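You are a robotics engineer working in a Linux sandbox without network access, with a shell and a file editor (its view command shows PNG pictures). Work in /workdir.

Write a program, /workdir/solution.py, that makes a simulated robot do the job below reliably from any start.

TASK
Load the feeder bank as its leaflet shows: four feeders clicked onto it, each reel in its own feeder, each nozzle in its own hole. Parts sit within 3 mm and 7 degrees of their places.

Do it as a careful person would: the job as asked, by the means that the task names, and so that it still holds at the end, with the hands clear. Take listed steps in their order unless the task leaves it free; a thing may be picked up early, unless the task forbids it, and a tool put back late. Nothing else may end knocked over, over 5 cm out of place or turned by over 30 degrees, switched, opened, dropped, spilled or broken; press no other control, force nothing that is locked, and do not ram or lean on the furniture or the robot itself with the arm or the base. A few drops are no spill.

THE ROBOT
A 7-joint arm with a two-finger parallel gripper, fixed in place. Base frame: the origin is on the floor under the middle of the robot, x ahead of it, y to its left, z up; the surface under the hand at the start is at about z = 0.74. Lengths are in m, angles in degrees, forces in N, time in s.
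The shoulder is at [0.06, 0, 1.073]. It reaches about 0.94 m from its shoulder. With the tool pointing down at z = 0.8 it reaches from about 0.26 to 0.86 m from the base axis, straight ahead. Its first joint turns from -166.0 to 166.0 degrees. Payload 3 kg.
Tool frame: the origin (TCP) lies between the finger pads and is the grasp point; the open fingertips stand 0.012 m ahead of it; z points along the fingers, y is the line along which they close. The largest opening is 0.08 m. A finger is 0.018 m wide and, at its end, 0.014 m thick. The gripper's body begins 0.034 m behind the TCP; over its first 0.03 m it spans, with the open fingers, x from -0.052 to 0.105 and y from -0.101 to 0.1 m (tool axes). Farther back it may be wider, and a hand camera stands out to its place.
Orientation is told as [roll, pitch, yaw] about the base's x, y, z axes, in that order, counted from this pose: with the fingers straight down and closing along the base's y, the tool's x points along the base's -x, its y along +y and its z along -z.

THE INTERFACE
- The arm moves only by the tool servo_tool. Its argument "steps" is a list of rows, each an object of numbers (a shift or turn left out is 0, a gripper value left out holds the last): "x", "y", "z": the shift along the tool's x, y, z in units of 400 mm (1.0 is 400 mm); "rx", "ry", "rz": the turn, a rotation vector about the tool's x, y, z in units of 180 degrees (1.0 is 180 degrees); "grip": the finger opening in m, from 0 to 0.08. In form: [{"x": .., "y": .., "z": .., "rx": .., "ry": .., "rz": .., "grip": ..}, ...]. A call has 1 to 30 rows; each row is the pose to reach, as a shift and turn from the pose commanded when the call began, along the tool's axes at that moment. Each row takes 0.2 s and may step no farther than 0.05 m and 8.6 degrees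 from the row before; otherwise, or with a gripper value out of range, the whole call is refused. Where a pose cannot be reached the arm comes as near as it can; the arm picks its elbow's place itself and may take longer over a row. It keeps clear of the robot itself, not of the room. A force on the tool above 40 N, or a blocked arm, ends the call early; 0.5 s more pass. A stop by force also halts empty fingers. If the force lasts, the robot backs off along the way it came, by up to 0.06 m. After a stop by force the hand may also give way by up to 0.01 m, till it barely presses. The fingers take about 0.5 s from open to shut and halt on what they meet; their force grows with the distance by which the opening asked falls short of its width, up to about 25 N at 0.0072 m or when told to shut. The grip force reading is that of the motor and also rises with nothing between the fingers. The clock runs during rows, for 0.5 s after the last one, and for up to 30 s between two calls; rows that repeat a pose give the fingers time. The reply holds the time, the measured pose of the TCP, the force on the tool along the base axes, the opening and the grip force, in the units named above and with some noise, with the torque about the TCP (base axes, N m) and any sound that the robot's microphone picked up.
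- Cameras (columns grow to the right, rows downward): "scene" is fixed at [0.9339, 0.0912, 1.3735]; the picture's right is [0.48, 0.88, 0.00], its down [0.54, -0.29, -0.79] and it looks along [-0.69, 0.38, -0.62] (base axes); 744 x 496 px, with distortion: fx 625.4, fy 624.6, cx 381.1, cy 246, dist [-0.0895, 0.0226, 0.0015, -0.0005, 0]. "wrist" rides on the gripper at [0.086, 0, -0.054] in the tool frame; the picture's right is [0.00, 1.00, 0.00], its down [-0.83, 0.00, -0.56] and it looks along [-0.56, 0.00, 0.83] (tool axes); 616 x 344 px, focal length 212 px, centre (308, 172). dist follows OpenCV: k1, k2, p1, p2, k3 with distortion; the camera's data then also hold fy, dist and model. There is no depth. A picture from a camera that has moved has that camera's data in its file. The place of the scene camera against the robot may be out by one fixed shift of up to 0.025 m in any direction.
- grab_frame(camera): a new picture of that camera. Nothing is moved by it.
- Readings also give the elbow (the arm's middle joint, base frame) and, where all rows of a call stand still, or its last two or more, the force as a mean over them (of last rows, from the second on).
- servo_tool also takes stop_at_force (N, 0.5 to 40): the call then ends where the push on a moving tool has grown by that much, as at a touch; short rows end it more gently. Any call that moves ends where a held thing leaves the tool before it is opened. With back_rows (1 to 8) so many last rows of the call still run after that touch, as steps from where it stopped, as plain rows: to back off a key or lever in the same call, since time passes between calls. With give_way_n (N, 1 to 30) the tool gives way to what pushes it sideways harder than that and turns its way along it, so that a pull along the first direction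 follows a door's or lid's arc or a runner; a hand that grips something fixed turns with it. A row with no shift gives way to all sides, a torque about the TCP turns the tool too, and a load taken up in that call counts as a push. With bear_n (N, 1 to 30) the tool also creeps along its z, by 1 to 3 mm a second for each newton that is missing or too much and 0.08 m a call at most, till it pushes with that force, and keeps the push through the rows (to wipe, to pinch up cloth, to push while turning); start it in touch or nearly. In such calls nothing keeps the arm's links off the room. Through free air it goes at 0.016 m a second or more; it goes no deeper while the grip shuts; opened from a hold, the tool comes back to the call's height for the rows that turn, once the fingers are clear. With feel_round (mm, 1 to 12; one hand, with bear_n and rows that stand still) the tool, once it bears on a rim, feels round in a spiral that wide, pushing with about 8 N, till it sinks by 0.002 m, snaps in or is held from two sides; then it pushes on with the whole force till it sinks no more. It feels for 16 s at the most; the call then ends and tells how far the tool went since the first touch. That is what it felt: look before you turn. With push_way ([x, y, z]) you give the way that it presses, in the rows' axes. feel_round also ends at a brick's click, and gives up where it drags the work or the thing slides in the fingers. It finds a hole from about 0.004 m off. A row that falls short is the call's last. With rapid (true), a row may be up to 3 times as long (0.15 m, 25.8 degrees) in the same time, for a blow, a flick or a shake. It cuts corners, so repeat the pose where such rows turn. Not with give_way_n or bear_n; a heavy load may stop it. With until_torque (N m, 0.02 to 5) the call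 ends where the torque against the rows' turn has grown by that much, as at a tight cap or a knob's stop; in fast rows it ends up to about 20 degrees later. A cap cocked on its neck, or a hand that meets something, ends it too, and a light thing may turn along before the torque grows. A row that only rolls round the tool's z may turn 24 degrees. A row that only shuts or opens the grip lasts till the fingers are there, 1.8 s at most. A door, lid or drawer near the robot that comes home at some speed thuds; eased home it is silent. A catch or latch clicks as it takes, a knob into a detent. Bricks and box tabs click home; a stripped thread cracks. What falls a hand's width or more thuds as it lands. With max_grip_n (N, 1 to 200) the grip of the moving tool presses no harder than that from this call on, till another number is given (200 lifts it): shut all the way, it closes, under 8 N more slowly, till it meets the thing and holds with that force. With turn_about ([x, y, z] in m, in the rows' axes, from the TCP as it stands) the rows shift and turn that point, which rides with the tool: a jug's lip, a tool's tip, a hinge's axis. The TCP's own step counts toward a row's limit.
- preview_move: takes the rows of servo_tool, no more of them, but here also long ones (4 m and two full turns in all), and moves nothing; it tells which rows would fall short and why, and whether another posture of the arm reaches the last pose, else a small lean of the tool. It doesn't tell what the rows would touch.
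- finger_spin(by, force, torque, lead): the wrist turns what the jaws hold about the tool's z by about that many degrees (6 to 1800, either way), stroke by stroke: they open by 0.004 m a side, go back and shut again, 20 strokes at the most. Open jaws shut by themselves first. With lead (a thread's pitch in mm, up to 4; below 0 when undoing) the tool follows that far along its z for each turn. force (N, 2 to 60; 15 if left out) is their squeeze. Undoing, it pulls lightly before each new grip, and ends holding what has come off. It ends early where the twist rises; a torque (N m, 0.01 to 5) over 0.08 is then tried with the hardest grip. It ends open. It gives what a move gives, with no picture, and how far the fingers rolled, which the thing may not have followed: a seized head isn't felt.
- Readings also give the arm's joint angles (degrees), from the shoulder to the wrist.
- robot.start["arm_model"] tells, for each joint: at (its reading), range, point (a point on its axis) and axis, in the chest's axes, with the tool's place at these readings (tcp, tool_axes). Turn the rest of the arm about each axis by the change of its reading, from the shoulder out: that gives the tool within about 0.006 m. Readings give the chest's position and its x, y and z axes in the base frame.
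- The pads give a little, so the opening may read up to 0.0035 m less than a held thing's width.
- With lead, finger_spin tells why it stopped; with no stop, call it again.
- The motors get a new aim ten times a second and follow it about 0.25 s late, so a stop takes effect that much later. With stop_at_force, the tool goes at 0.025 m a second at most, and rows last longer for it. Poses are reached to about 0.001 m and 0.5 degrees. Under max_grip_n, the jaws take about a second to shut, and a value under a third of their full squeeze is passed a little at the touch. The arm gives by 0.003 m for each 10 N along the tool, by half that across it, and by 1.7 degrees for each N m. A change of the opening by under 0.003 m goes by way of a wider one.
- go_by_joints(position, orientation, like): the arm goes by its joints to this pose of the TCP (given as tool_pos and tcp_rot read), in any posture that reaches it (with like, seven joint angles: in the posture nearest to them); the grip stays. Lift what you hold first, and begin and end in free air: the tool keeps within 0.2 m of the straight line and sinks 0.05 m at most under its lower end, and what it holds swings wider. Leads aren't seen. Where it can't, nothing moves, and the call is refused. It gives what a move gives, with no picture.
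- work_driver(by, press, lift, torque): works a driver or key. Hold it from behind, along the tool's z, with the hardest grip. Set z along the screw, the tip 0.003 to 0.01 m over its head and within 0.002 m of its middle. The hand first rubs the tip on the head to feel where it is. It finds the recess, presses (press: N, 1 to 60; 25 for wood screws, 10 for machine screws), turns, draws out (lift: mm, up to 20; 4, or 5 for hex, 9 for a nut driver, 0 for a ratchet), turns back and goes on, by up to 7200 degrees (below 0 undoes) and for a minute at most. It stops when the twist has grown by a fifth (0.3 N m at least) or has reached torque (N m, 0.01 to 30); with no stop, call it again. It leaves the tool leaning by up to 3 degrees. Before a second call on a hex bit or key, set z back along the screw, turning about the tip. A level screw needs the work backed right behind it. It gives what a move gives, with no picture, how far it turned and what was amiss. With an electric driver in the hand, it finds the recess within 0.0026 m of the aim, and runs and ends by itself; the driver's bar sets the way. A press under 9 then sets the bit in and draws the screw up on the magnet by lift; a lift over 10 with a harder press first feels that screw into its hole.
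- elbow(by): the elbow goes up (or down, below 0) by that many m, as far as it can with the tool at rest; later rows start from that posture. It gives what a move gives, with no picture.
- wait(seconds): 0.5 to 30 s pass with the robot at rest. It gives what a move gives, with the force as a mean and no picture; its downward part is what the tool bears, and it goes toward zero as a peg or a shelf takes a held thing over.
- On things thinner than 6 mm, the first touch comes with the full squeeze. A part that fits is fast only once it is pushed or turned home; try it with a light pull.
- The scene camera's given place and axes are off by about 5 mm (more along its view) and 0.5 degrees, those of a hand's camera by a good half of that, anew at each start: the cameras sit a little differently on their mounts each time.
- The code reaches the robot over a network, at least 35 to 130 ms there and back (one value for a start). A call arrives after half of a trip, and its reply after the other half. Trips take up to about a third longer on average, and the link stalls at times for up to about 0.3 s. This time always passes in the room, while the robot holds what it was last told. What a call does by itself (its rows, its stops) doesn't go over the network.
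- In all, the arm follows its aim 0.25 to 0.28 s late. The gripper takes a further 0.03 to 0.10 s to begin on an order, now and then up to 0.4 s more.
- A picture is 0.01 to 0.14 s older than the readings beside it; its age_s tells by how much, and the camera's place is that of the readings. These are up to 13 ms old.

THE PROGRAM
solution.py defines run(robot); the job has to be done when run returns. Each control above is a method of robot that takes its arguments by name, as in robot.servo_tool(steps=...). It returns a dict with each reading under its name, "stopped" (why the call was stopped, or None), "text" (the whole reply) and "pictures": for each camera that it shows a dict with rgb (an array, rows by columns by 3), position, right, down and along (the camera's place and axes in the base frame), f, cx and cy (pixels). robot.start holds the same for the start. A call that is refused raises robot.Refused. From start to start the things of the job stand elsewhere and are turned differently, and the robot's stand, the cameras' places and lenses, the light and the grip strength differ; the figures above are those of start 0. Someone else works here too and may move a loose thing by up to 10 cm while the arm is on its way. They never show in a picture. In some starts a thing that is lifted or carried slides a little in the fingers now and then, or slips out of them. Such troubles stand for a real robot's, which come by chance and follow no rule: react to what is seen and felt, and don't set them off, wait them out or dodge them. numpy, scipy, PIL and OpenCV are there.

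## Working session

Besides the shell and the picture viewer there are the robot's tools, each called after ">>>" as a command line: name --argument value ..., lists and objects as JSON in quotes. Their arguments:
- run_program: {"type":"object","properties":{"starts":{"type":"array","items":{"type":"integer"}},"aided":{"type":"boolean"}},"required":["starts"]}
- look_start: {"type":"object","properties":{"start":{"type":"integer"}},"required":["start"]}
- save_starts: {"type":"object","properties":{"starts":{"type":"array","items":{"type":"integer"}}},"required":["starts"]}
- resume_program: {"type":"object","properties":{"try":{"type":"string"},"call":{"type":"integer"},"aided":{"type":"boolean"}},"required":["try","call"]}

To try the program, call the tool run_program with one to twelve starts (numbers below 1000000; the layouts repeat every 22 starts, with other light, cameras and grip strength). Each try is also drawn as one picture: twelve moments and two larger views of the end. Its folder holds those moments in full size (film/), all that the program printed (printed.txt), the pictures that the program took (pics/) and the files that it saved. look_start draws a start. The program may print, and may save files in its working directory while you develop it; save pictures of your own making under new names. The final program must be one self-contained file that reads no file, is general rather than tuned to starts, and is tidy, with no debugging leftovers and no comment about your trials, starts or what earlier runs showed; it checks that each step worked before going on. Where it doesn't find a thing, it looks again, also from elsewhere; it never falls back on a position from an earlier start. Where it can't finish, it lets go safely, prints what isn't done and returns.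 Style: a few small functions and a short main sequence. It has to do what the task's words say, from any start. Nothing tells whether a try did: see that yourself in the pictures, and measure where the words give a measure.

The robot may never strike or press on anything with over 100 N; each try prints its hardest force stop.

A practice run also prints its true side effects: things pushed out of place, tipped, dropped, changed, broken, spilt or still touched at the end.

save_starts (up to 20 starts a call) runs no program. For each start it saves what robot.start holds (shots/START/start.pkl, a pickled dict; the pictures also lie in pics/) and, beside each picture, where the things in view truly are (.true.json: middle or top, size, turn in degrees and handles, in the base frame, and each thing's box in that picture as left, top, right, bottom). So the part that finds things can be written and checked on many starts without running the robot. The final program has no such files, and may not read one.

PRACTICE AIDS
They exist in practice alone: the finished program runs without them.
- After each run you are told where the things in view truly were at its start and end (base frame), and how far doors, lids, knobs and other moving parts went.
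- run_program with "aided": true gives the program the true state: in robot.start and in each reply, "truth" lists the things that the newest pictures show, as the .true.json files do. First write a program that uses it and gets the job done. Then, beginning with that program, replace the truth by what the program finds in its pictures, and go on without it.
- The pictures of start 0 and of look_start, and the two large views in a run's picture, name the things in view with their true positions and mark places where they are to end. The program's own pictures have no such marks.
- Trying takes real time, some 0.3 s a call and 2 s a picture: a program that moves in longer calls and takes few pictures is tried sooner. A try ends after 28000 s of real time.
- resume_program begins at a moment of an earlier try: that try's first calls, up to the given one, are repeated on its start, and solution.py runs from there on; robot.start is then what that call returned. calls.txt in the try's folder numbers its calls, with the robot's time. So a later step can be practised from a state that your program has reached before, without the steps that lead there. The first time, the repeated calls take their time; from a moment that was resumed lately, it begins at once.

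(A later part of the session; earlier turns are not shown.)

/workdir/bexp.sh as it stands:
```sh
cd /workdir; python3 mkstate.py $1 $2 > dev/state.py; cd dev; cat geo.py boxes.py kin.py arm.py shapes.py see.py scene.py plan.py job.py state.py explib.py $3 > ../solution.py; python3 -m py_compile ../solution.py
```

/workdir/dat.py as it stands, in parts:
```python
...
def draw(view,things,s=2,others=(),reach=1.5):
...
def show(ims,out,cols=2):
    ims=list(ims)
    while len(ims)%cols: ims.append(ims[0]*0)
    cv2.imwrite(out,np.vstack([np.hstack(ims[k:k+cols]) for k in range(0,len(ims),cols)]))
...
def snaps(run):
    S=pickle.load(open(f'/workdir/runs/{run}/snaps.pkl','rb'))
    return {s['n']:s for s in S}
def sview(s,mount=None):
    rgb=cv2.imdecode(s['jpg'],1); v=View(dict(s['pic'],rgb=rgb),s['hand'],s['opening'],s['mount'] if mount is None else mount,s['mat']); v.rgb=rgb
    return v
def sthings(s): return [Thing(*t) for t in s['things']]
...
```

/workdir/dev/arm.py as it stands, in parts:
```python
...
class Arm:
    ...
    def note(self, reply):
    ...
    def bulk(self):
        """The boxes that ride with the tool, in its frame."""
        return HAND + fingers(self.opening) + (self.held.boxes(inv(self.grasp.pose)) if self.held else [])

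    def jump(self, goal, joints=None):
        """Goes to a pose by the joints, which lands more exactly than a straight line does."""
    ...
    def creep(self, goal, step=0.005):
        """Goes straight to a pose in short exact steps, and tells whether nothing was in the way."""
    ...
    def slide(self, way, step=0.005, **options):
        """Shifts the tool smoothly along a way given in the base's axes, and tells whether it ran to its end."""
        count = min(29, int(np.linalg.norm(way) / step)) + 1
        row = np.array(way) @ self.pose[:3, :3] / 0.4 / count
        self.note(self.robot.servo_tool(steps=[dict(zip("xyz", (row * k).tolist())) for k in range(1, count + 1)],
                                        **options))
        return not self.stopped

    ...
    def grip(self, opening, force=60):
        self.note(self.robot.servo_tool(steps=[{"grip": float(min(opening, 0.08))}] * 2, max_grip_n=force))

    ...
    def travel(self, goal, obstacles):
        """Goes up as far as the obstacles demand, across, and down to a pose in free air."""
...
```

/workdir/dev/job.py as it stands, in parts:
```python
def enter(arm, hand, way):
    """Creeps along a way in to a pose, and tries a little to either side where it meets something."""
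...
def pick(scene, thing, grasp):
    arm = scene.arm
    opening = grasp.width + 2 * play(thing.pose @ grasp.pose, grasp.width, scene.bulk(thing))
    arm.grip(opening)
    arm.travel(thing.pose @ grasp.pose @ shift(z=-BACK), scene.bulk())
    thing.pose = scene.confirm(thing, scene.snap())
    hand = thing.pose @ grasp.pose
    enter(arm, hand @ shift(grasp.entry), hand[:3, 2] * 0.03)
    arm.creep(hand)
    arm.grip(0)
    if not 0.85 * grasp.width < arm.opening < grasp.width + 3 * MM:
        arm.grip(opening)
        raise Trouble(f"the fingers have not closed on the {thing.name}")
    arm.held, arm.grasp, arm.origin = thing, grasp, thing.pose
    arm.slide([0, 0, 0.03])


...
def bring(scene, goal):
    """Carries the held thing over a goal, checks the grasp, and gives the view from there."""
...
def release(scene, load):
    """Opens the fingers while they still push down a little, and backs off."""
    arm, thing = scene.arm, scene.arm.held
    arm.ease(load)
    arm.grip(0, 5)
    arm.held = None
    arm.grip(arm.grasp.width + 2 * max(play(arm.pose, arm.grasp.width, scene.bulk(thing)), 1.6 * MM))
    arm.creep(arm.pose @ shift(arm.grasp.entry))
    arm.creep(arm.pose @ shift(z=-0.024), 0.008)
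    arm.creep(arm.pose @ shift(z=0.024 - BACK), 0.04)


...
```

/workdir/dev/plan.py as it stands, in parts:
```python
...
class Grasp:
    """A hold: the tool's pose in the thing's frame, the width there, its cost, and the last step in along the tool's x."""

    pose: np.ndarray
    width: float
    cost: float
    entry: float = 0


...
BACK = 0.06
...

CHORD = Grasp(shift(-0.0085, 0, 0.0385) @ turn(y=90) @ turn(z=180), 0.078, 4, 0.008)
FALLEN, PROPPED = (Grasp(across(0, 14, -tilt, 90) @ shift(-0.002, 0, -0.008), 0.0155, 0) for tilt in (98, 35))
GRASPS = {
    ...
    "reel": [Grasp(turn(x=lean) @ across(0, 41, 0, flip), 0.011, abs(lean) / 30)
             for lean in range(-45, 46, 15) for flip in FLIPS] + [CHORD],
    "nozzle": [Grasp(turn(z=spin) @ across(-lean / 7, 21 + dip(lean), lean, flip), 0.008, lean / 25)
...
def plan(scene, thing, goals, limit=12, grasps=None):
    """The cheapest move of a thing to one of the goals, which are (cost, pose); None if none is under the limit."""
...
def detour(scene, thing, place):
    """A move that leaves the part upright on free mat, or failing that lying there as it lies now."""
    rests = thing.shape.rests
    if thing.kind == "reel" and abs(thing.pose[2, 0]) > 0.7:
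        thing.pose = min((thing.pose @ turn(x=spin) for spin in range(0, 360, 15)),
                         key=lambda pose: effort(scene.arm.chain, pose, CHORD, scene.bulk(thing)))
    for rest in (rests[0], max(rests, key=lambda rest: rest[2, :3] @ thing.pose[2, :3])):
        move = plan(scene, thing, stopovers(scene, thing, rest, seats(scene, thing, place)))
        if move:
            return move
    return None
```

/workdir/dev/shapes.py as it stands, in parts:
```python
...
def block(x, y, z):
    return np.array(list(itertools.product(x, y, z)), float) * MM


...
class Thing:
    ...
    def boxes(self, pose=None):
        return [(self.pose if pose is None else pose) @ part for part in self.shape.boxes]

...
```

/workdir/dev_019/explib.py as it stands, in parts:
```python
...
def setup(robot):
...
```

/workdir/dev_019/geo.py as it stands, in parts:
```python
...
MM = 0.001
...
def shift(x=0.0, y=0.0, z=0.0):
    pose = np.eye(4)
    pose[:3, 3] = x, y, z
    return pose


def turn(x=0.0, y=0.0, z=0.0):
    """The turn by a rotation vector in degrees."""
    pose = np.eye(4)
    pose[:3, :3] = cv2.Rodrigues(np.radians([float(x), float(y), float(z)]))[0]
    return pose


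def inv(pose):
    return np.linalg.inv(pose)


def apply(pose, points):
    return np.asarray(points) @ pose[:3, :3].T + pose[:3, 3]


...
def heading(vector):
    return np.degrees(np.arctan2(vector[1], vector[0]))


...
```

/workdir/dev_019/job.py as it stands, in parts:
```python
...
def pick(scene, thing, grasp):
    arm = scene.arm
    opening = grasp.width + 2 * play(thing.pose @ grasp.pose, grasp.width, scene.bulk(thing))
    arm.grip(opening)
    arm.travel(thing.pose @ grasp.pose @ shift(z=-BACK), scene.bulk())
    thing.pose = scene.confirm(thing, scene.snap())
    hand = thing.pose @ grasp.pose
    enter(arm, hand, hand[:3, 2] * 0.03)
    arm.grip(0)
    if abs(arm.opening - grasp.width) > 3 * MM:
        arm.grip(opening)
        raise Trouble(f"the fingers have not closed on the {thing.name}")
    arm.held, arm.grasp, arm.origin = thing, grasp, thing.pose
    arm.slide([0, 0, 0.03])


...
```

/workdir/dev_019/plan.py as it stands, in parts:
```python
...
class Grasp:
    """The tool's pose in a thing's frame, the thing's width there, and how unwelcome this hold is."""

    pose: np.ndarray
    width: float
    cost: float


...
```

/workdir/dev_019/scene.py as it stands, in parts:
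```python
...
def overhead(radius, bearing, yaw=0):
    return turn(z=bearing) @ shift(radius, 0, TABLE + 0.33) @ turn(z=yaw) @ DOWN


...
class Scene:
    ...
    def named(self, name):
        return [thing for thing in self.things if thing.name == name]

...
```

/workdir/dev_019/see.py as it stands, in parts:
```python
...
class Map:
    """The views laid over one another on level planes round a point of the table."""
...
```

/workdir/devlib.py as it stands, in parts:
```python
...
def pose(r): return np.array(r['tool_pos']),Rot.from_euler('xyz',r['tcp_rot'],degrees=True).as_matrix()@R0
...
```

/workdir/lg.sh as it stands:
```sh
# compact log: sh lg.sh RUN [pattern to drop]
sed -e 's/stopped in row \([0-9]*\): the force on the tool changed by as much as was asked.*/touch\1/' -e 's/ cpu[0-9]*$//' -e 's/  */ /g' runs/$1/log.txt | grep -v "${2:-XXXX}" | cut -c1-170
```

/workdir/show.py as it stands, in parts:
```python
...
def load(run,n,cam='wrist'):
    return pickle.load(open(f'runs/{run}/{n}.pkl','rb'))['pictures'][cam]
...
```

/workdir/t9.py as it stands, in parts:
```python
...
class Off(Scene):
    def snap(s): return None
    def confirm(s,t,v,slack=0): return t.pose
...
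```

>>> resume_program --try "019_start44" --call 286 --aided true

```text
start 44: the program crashed; ended at 527 s after 89 calls; force stops 0; side effects: none; picture: runs/027_start44/film.png
truly, at the start (base frame, m): feeder bank middle [0.365, 0.507, 0.751], turned 0.0 degrees; mini reel middle [0.594, 0.543, 0.793], turned 8.0 degrees; mini reel middle [0.527, 0.534, 0.793], turned 8.0 degrees; mini reel middle [0.628, 0.547, 0.793], turned 8.0 degrees; mini reel middle [0.561, 0.538, 0.793], turned 8.0 degrees; placer nozzle middle [0.603, 0.408, 0.756], turned 84.0 degrees; placer nozzle middle [0.326, 0.628, 0.756], turned 79.0 degrees; tape feeder middle [0.148, 0.395, 0.772], turned -1.0 degrees; tape feeder middle [0.182, 0.394, 0.772], turned -1.0 degrees; tape feeder middle [0.216, 0.394, 0.772], turned -1.0 degrees; tape feeder middle [0.25, 0.393, 0.772], turned -1.0 degrees; feeder stand middle [0.199, 0.394, 0.746], turned -1.0 degrees
truly, at the end (base frame, m): feeder bank middle [0.365, 0.506, 0.751], turned 0.0 degrees; mini reel middle [0.594, 0.543, 0.793], turned 8.0 degrees; mini reel middle [0.367, 0.33, 0.746], turned 9.0 degrees; mini reel middle [0.628, 0.547, 0.793], turned 8.0 degrees; mini reel middle [0.561, 0.538, 0.793], turned 8.0 degrees; placer nozzle middle [0.603, 0.408, 0.756], turned 84.0 degrees; placer nozzle middle [0.689, 0.336, 0.748], turned -2.0 degrees; tape feeder middle [0.419, 0.519, 0.781], turned 0.0 degrees; tape feeder middle [0.383, 0.519, 0.781], turned 0.0 degrees; tape feeder middle [0.311, 0.52, 0.781], turned 0.0 degrees; tape feeder middle [0.347, 0.519, 0.781], turned 0.0 degrees; reel stand middle [0.582, 0.509, 0.751], turned 8.0 degrees; feeder stand middle [0.199, 0.394,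 0.746], turned -1.0 degrees
Traceback (most recent call last):
  File "solution.py", line 1166, in run
    try: (experiment if "experiment" in globals() else _run)(spy)
         ~~~~~~~~~~~~~~~~~~~~~~~~~~~~~~~~~~~~~~~~~~~~~~~~~~~^^^^^
  File "solution.py", line 1176, in experiment
    fill(scene, 4)
    ~~~~^^^^^^^^^^
  File "solution.py", line 1120, in g
    try: r = f(*a, **k)
             ~^^^^^^^^^
  File "solution.py", line 1000, in fill
    if not (advance(scene, [thing for thing in loose if thing.pose[2, 2] < 0.9], place)
            ~~~~~~~^^^^^^^^^^^^^^^^^^^^^^^^^^^^^^^^^^^^^^^^^^^^^^^^^^^^^^^^^^^^^^^^^^^^
  File "solution.py", line 990, in advance
    attempt(set_aside, scene, move)
    ~~~~~~~^^^^^^^^^^^^^^^^^^^^^^^^
  File "solution.py", line 969, in attempt
    action(scene, move)
    ~~~~~~^^^^^^^^^^^^^
  File "solution.py", line 1120, in g
    try: r = f(*a, **k)
             ~^^^^^^^^^
  File "solution.py", line 935, in set_aside
    pick(scene, move.thing, move.grasp)
    ~~~~^^^^^^^^^^^^^^^^^^^^^^^^^^^^^^^
  File "solution.py", line 1120, in g
    try: r = f(*a, **k)
             ~^^^^^^^^^
  File "solution.py", line 861, in pick
    raise Trouble(f"the fingers have not closed on the {thing.name}")
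<run_path>.Trouble: the fingers have not closed on the white reel
```

```bash
cd /workdir && sh lg.sh 027_start44 'fit bank' | head -60
```

```text
 22 404.1 SURVEY 6 views; missing [] cpu20 banb:0.74 leal:0.74 fees:0.65 rees:0.64 feef:0.50 feef:0.46 feef:0.45 feef:0.45 whir:0.73 blur:0.68 yelr:0.68 redr:0.67 gren:0.
 27 430.2 fit white reel 0.66/67 [-1.0 -0.1 0.0] [-0.0 0.0 0.1] TRUE[0.0 1.0 0.0] yaw8.0 tilt1
 73 483.9 SURVEY 6 views; missing [] cpu48 banb:0.77 leal:0.72 fees:0.64 rees:0.63 feef:0.54 feef:0.50 feef:0.49 feef:0.47 whir:0.65 blur:0.71 yelr:0.78 redr:0.69 gren:0.
 73 483.9 ASIDE white reel cost 6.9 w78 g[-8 0 38] lean 1/90 to [175 557 791]
 74 512.8 grip (0.092,) 0.0801
 78 517.2 fit white reel 0.54/93 [0.1 -0.5 0.3] [0.0 -0.0 -0.0] TRUE[-0.4 0.7 -0.6] yaw58.0 tilt90
 88 526.0 grip (0,) 0.0001
 89 527.4 grip (0.092,) 0.0801
 89 527.4 TROUBLE pick the fingers have not closed on the white reel ['pick']
 89 527.4 END
```

```bash
cd /workdir && python3 -c "
from dat import *
S=snaps('027_start44'); s=S[78]; t=[t for t in sthings(s) if t.name=='white reel']; print(t[0].pose[:3,3], inv(s['hand'])@t[0].pose); print([x for x in s['truth'] if x['name']=='mini reel'])
a=draw(sview(s),t,2)
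fs=sorted(glob.glob('runs/027_start44/film/*')); print(fs)
b=cv2.imread(fs[-1]); b=cv2.resize(b,(a.shape[1],a.shape[0]))
show([a,b],'v/a.png',1)"; tail -14 runs/027_start44/calls.txt
```

```text
[0.44 0.31 0.75] [[-0.    0.    1.   -0.04]
 [ 0.   -1.    0.   -0.  ]
 [ 1.    0.    0.    0.07]
 [ 0.    0.    0.    1.  ]]
[{'name': 'mini reel', 'centre': [0.594, 0.543, 0.793], 'size': [0.011, 0.1, 0.1], 'yaw': 8.0, 'tilt': 1, 'foot_top_z': [0.742, 0.844]}, {'name': 'mini reel', 'centre': [0.443, 0.311, 0.746], 'size': [0.011, 0.1, 0.1], 'yaw': 58.0, 'tilt': 90, 'foot_top_z': [0.74, 0.751]}, {'name': 'mini reel', 'centre': [0.628, 0.547, 0.793], 'size': [0.011, 0.1, 0.1], 'yaw': 8.0, 'tilt': 1, 'foot_top_z': [0.742, 0.844]}, {'name': 'mini reel', 'centre': [0.561, 0.538, 0.793], 'size': [0.011, 0.1, 0.1], 'yaw': 8.0, 'tilt': 1, 'foot_top_z': [0.742, 0.844]}]
['runs/027_start44/film/00_379s.png', 'runs/027_start44/film/01_399s.png', 'runs/027_start44/film/02_399s.png', 'runs/027_start44/film/03_425s.png', 'runs/027_start44/film/04_425s.png', 'runs/027_start44/film/05_447s.png', 'runs/027_start44/film/06_447s.png', 'runs/027_start44/film/07_472s.png', 'runs/027_start44/film/08_472s.png', 'runs/027_start44/film/09_513s.png', 'runs/027_start44/film/10_513s.png', 'runs/027_start44/film/11_527s.png']
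362 516.4 s go_by_joints
363 517.2 s go_by_joints
364 517.3 s grab_frame
365 518.3 s go_by_joints
366 519.1 s go_by_joints
367 519.9 s go_by_joints
368 520.7 s go_by_joints
369 521.5 s go_by_joints
370 522.3 s go_by_joints
371 523.1 s go_by_joints
372 523.9 s go_by_joints
373 524.6 s go_by_joints
374 526.0 s servo_tool
375 527.4 s servo_tool
```

View /workdir/v/a.png

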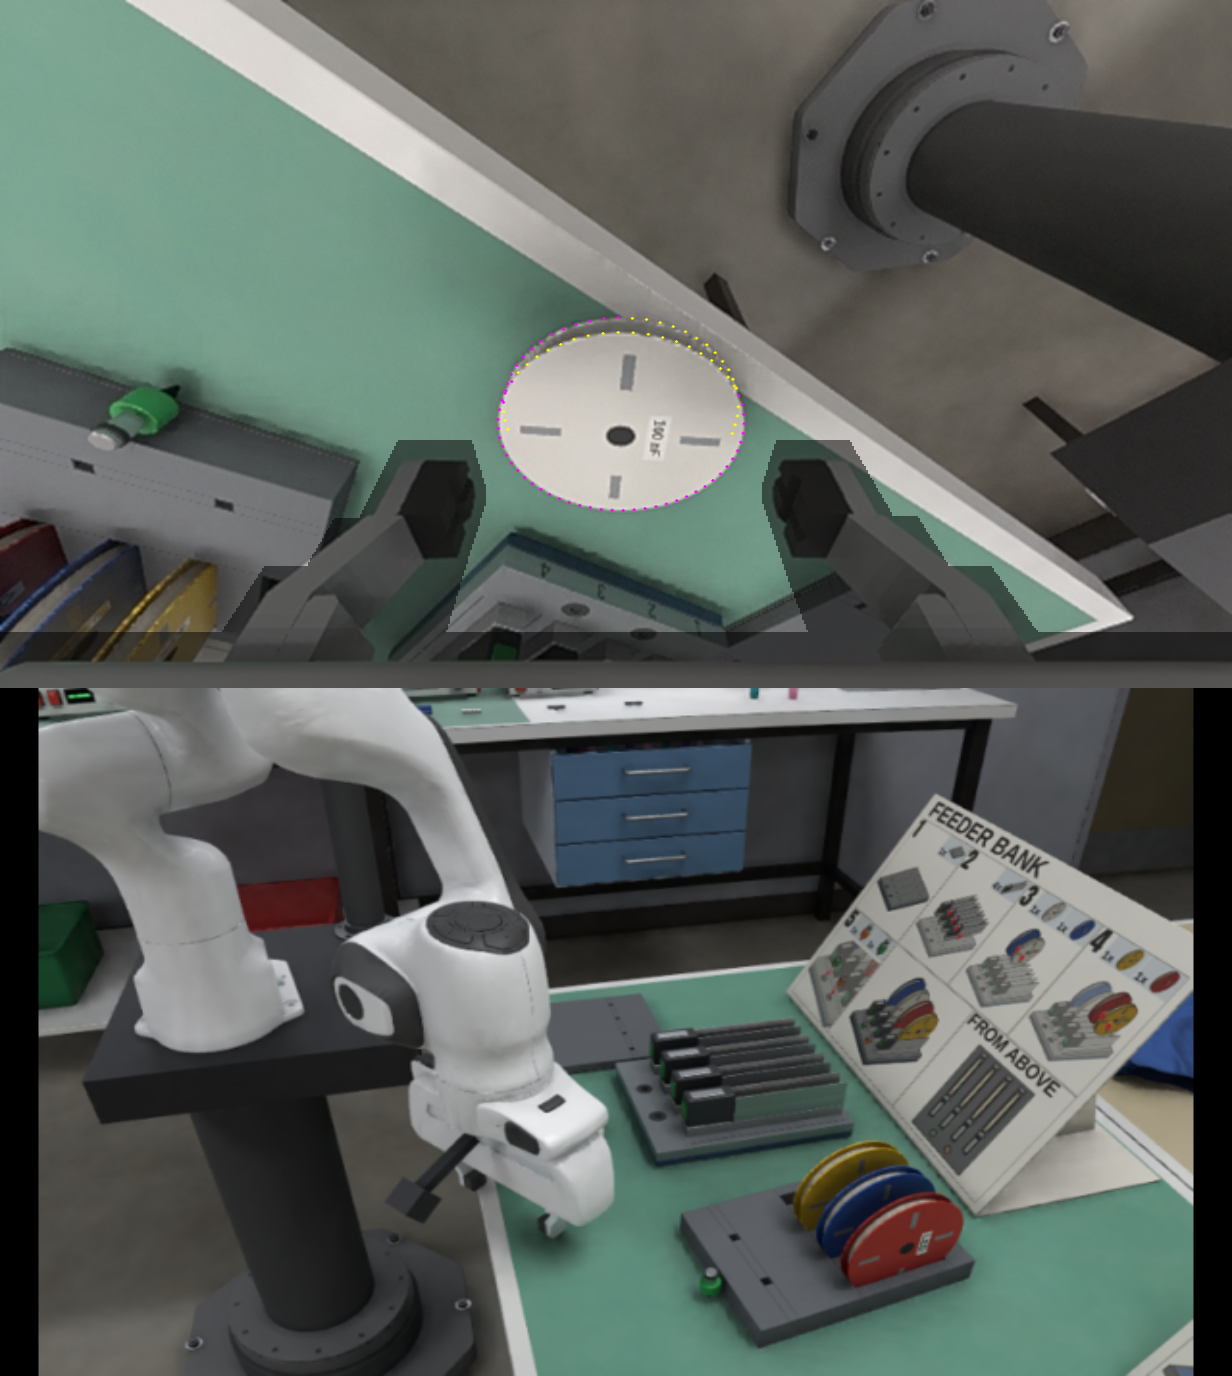

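```bash
cd /workdir && cat > dev/exp10.py <<'E'
def run(robot):
    spy,arm,sc,L,T=setup(robot); P=sc.named('white reel')[0].pose; spy.ref=arm.pose.copy(); L('start'); T('mini reel',P)
    arm.slide(arm.pose[:3,0]*-0.004,0.001); L('in'); T('mini reel',P)
    for f in (2,4,8,15,60):
        arm.grip(0,f); L(f'grip{f}'); T('mini reel',P)
        if arm.opening<0.06: return
        arm.note(spy.wait(seconds=2)); L('wait')
    arm.slide([0,0,.03]); L('lift'); T('mini reel',P)
E
sh bexp.sh 027_start44 78 exp10.py
```

```text
(no output)
```

>>> resume_program --try "027_start44" --call 373 --aided true

```text
start 44: the program ran to its end; ended at 532 s after 5 calls; force stops 0; side effects: wj reel white is still touched; picture: runs/028_start44/film.png
truly, at the start (base frame, m): feeder bank middle [0.365, 0.507, 0.751], turned 0.0 degrees; mini reel middle [0.594, 0.543, 0.793], turned 8.0 degrees; mini reel middle [0.527, 0.534, 0.793], turned 8.0 degrees; mini reel middle [0.628, 0.547, 0.793], turned 8.0 degrees; mini reel middle [0.561, 0.538, 0.793], turned 8.0 degrees; placer nozzle middle [0.603, 0.408, 0.756], turned 84.0 degrees; placer nozzle middle [0.326, 0.628, 0.756], turned 79.0 degrees; tape feeder middle [0.148, 0.395, 0.772], turned -1.0 degrees; tape feeder middle [0.182, 0.394, 0.772], turned -1.0 degrees; tape feeder middle [0.216, 0.394, 0.772], turned -1.0 degrees; tape feeder middle [0.25, 0.393, 0.772], turned -1.0 degrees; feeder stand middle [0.199, 0.394, 0.746], turned -1.0 degrees
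truly, at the end (base frame, m): feeder bank middle [0.365, 0.506, 0.751], turned 0.0 degrees; mini reel middle [0.594, 0.543, 0.793], turned 8.0 degrees; mini reel middle [0.496, 0.33, 0.746], turned -109.0 degrees; mini reel middle [0.628, 0.547, 0.793], turned 8.0 degrees; mini reel middle [0.561, 0.538, 0.793], turned 8.0 degrees; placer nozzle middle [0.603, 0.408, 0.756], turned 84.0 degrees; placer nozzle middle [0.649, 0.334, 0.748], turned -177.0 degrees; tape feeder middle [0.419, 0.519, 0.781], turned 0.0 degrees; tape feeder middle [0.383, 0.519, 0.781], turned 0.0 degrees; tape feeder middle [0.311, 0.52, 0.781], turned 0.0 degrees; tape feeder middle [0.347, 0.519, 0.781], turned 0.0 degrees; reel stand middle [0.582, 0.509, 0.751], turned 8.0 degrees; feeder stand middle [0.199, 0.394, 0.746], turned -1.0 degrees
```

```bash
cd /workdir && cat runs/028_start44/log.txt
```

```text
  0 start      t524.4 p[-0.0 0.0 0.0] r[0.0 0.0 0.0] F[0.7 0.0 -14.6] M[0.59 -0.05 0.08] w80.1  
      truth [0.513, 0.337, 0.746] -112.0 90 [0.74, 0.751]
  2 in         t526.0 p[-2.7 -0.5 0.2] r[0.1 0.1 0.3] F[5.1 -0.9 -12.9] M[0.53 -0.06 0.14] w80.1  
      truth [0.512, 0.339, 0.746] -116.0 90 [0.74, 0.751]
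  4 grip2      t531.8 p[-4.8 -0.9 -0.8] r[-0.3 -0.1 0.0] F[1.1 -3.2 -16.0] M[0.38 -0.01 0.03] w42.8  
      truth [0.496, 0.33, 0.746] -109.0 90 [0.74, 0.751]
```

```bash
cd /workdir && cat > dev/exp10.py <<'E'
def run(robot):
    spy,arm,sc,L,T=setup(robot)
    t = sc.named('white reel')[0]
    m = plan(sc, t, [(0, shift(0.62, 0.27, 0.791) @ turn(z=90))])
    pick(sc, t, m.grasp); bring(sc, m.goal)
    arm.jump(shift(z=-0.04) @ arm.pose @ turn(x=8)); arm.jump(arm.pose @ turn(x=8)); arm.held = None; arm.grip(0.08); arm.slide([0, 0, 0.12])
    def where():
        spy.grab_frame(camera='wrist'); x=[x for x in spy.truth if x['name']=='mini reel' and x['tilt']>60]
        print('    truth',x and (x[0]['centre'],x[0]['tilt']),file=_log,flush=True); return x and x[0]['centre']
    for trial,(push,dz,forces) in enumerate([(4,0,(2,4,8,15,60)),(4,0,(8,60)),(4,0.004,(2,4,8,15,60))]):
        arm.travel(overhead(.62,25),sc.bulk(t)); c=where()
        yaw=heading(np.array([.62,.25,0])-c)
        t.pose=shift(*c[:2],.74)@turn(z=yaw+180)@t.shape.rests[1]
        arm.grip(.08); arm.travel(t.pose@CHORD.pose@shift(z=-BACK),sc.bulk()); t.pose=sc.confirm(t,sc.snap()); hand=shift(z=dz)@t.pose@CHORD.pose
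        enter(arm,hand@shift(.008),hand[:3,2]*.03); arm.creep(hand); spy.ref=hand; L('at'); where()
        arm.slide(arm.pose[:3,0]*-push*MM,0.0005); L('in'); where()
        for f in forces:
            arm.grip(0,f); L(f'grip{f}'); where()
            if arm.opening<0.06: break
            arm.note(spy.wait(seconds=2)); L('wait')
        else:
            arm.slide([0,0,.03]); L('lift'); where(); arm.note(spy.wait(seconds=5)); L('wait'); where(); arm.slide([0,0,-.03])
        arm.grip(.08); arm.slide([0,0,.08])
E
sh bexp.sh 019_start44 268 exp10.py
```

```text
(no output)
```

>>> resume_program --try "019_start44" --call 286 --aided true

```text
start 44: the program crashed; ended at 423 s after 36 calls; force stops 0; side effects: wj reel white on the floor; picture: runs/029_start44/film.png
truly, at the start (base frame, m): feeder bank middle [0.365, 0.507, 0.751], turned 0.0 degrees; mini reel middle [0.594, 0.543, 0.793], turned 8.0 degrees; mini reel middle [0.527, 0.534, 0.793], turned 8.0 degrees; mini reel middle [0.628, 0.547, 0.793], turned 8.0 degrees; mini reel middle [0.561, 0.538, 0.793], turned 8.0 degrees; placer nozzle middle [0.603, 0.408, 0.756], turned 84.0 degrees; placer nozzle middle [0.326, 0.628, 0.756], turned 79.0 degrees; tape feeder middle [0.148, 0.395, 0.772], turned -1.0 degrees; tape feeder middle [0.182, 0.394, 0.772], turned -1.0 degrees; tape feeder middle [0.216, 0.394, 0.772], turned -1.0 degrees; tape feeder middle [0.25, 0.393, 0.772], turned -1.0 degrees; feeder stand middle [0.199, 0.394, 0.746], turned -1.0 degrees
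truly, at the end (base frame, m): feeder bank middle [0.365, 0.506, 0.751], turned 0.0 degrees; mini reel middle [0.594, 0.543, 0.793], turned 8.0 degrees; mini reel middle [0.522, -0.023, 0.006], turned 85.0 degrees; mini reel middle [0.628, 0.547, 0.793], turned 8.0 degrees; mini reel middle [0.561, 0.538, 0.793], turned 8.0 degrees; placer nozzle middle [0.603, 0.408, 0.756], turned 84.0 degrees; placer nozzle middle [0.475, 0.347, 0.756], turned -71.0 degrees; tape feeder middle [0.419, 0.519, 0.781], turned 0.0 degrees; tape feeder middle [0.383, 0.519, 0.781], turned 0.0 degrees; tape feeder middle [0.311, 0.52, 0.781], turned 0.0 degrees; tape feeder middle [0.347, 0.519, 0.781], turned 0.0 degrees
Traceback (most recent call last):
  File "solution.py", line 1113, in run
    arm.grip(.08); arm.travel(t.pose@CHORD.pose@shift(z=-BACK),sc.bulk()); t.pose=sc.confirm(t,sc.snap()); hand=shift(z=dz)@t.pose@CHORD.pose
                                                                                  ~~~~~~~~~~^^^^^^^^^^^^^
  File "solution.py", line 674, in confirm
    raise Trouble(f"the {thing.name} is not where it should be")
<run_path>.Trouble: the white reel is not where it should be
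```

```bash
cd /workdir && cat runs/029_start44/log.txt
```

```text
    truth ([0.522, -0.023, 0.006], 90)
```

```bash
cd /workdir && cat > t25.py <<'E'
from dat import *
def top(f):
    w=pickle.load(open(f,'rb')); im=cv2.cvtColor((np.clip(w['mat'],0,1)*150).astype('u1'),cv2.COLOR_GRAY2BGR)
    for n,P in w['things']:
        for b in Thing(n,P).boxes():
            p=(apply(b,block(*[(-1000,1000)]*3))-w['corner'])[:,[1,0]]/Map.CELL
            cv2.polylines(im,[cv2.convexHull(p.astype('i4'))],True,(0,200,255),1)
    for x in np.arange(0,1,.1):
        for y in np.arange(-1,1,.1): cv2.circle(im,tuple(((np.array([y,x])-w['corner'][[1,0]])/Map.CELL).astype(int).tolist()),1,(255,0,255) if round(x*10)%5 or round(y*10)%5 else (0,0,255),-1 if round(x*10)%5 or round(y*10)%5 else 4)
    return cv2.resize(im,None,fx=1.6,fy=1.6)
if __name__=='__main__': cv2.imwrite('v/a.png',top(sys.argv[1]))
E
python3 t25.py runs/027_start44/world0022.pkl
```

```text
(no output)
```

View /workdir/v/a.png

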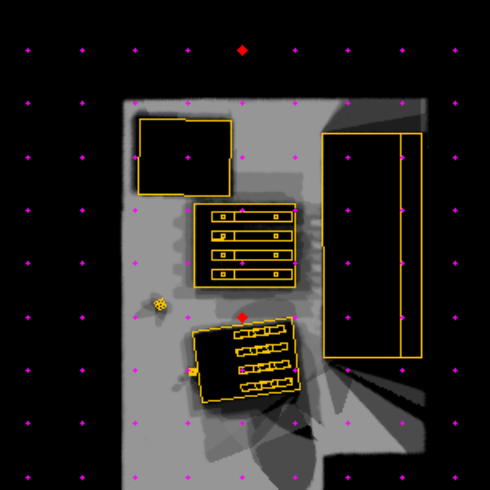

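```bash
cd /workdir && python3 - <<'E'
p='dev/exp10.py'; s=open(p).read()
s=s.replace("shift(0.62, 0.27, 0.791) @ turn(z=90)","shift(0.36, 0.345, 0.791)")
s=s.replace("arm.jump(shift(z=-0.04) @ arm.pose @ turn(x=8)); arm.jump(arm.pose @ turn(x=8));","G=shift(.33,.345,.745)@turn(y=25)@shift(z=.05)@m.grasp.pose; G=G if G[:3,1]@arm.pose[:3,1]>0 else G@turn(z=180); arm.jump(shift(z=.03)@G); arm.jump(G);")
s=s.replace("overhead(.62,25)","overhead(.5,45)").replace("np.array([.62,.25,0])","np.array([.37,.345,0])")
s=s.replace("yaw=heading(np.array([.37,.345,0])-c)","yaw=0 if c[0]<.37 else 180")
open(p,'w').write(s)
E
sh bexp.sh 019_start44 268 exp10.py
```

```text
(no output)
```

>>> resume_program --try "019_start44" --call 286 --aided true

```text
start 44: the program ran to its end; ended at 506 s after 102 calls; force stops 0; side effects: none; picture: runs/030_start44/film.png
truly, at the start (base frame, m): feeder bank middle [0.365, 0.507, 0.751], turned 0.0 degrees; mini reel middle [0.594, 0.543, 0.793], turned 8.0 degrees; mini reel middle [0.527, 0.534, 0.793], turned 8.0 degrees; mini reel middle [0.628, 0.547, 0.793], turned 8.0 degrees; mini reel middle [0.561, 0.538, 0.793], turned 8.0 degrees; placer nozzle middle [0.603, 0.408, 0.756], turned 84.0 degrees; placer nozzle middle [0.326, 0.628, 0.756], turned 79.0 degrees; tape feeder middle [0.148, 0.395, 0.772], turned -1.0 degrees; tape feeder middle [0.182, 0.394, 0.772], turned -1.0 degrees; tape feeder middle [0.216, 0.394, 0.772], turned -1.0 degrees; tape feeder middle [0.25, 0.393, 0.772], turned -1.0 degrees; feeder stand middle [0.199, 0.394, 0.746], turned -1.0 degrees
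truly, at the end (base frame, m): feeder bank middle [0.365, 0.506, 0.751], turned 0.0 degrees; mini reel middle [0.594, 0.543, 0.793], turned 8.0 degrees; mini reel middle [0.354, 0.327, 0.746], turned -46.0 degrees; mini reel middle [0.628, 0.547, 0.793], turned 8.0 degrees; mini reel middle [0.561, 0.538, 0.793], turned 8.0 degrees; placer nozzle middle [0.603, 0.408, 0.756], turned 84.0 degrees; placer nozzle middle [0.475, 0.347, 0.756], turned -71.0 degrees; tape feeder middle [0.419, 0.519, 0.781], turned 0.0 degrees; tape feeder middle [0.383, 0.519, 0.781], turned 0.0 degrees; tape feeder middle [0.311, 0.52, 0.781], turned 0.0 degrees; tape feeder middle [0.347, 0.519, 0.781], turned 0.0 degrees; feeder stand middle [0.199, 0.394, 0.746], turned -1.0 degrees; reel stand middle [0.582, 0.509, 0.751], turned 8.0 degrees; feeder bank leaflet middle [0.365, 0.749, 0.873], turned 0.0 degrees
```

```bash
cd /workdir && cat runs/030_start44/log.txt
```

```text
    truth ([0.352, 0.34, 0.746], 90)
 41 at         t423.7 p[0.2 -0.2 0.4] r[0.1 -0.0 -0.0] F[0.0 0.6 -0.6] M[-0.03 0.00 0.01] w80.2  
    truth ([0.405, 0.326, 0.746], 90)
 43 in         t426.2 p[-4.3 -0.6 0.4] r[0.1 -0.0 -0.0] F[-0.1 -0.8 0.5] M[-0.00 0.00 0.02] w80.2  
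    truth ([0.405, 0.326, 0.746], 90)
 45 grip2      t432.2 p[-4.2 -0.6 0.4] r[0.1 -0.0 -0.0] F[1.0 -0.3 0.3] M[-0.03 0.01 -0.01] w0.0  
    truth ([0.405, 0.326, 0.746], 90)
    truth ([0.405, 0.326, 0.746], 90)
 67 at         t456.1 p[-0.1 0.4 0.1] r[0.0 -0.1 -0.0] F[-0.5 -0.6 -0.8] M[0.01 0.00 -0.02] w79.9  
    truth ([0.405, 0.326, 0.746], 90)
 69 in         t458.6 p[-4.7 0.2 0.0] r[0.0 -0.1 -0.0] F[-0.1 -0.4 -0.1] M[0.03 0.04 0.00] w79.9  
    truth ([0.4, 0.326, 0.746], 90)
 71 grip8      t464.4 p[-4.7 0.1 0.0] r[0.0 -0.1 -0.0] F[0.0 -0.2 -0.0] M[-0.04 -0.00 0.01] w0.0  
    truth ([0.379, 0.326, 0.746], 90)
    truth ([0.379, 0.326, 0.746], 90)
 95 at         t492.2 p[0.1 -0.2 0.2] r[-0.2 -0.0 0.2] F[0.2 0.9 -0.7] M[0.05 -0.01 0.01] w79.9  
    truth ([0.379, 0.327, 0.746], 90)
 97 in         t494.7 p[-4.3 -0.5 0.0] r[-0.2 -0.0 0.1] F[-1.0 0.4 -0.0] M[-0.01 0.01 -0.02] w79.9  
    truth ([0.375, 0.327, 0.746], 90)
 99 grip2      t500.5 p[-4.2 -0.5 0.0] r[-0.2 -0.0 0.1] F[0.5 -0.2 0.6] M[-0.00 -0.00 0.01] w0.0  
    truth ([0.354, 0.327, 0.746], 90)
```

```bash
cd /workdir && python3 - <<'E'
p='dev/plan.py'; s=open(p).read()
s=s.replace('''    """A hold: the tool's pose in the thing's frame, the width there, its cost, and the last step in along the tool's x."""
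''','''    """The tool's pose in a thing's frame, the thing's width there, and how unwelcome this hold is."""
''').replace("    entry: float = 0\n","").replace(" + [CHORD]","")
s=s.replace("CHORD = Grasp(shift(-0.0085, 0, 0.0385) @ turn(y=90) @ turn(z=180), 0.078, 4, 0.008)\n","")
a=s.index('    if thing.kind == "reel" and abs'); b=s.index("    for rest in (rests[0]")
s=s[:a]+s[b:]
open(p,'w').write(s)
p='dev/job.py'; s=open(p).read()
s=s.replace('''    enter(arm, hand @ shift(grasp.entry), hand[:3, 2] * 0.03)
    arm.creep(hand)
''','''    enter(arm, hand, hand[:3, 2] * 0.03)
''').replace("    arm.creep(arm.pose @ shift(arm.grasp.entry))\n","")
open(p,'w').write(s)
E
sh build.sh trace.py; cp -r dev dev_031
```

```text
(no output)
```

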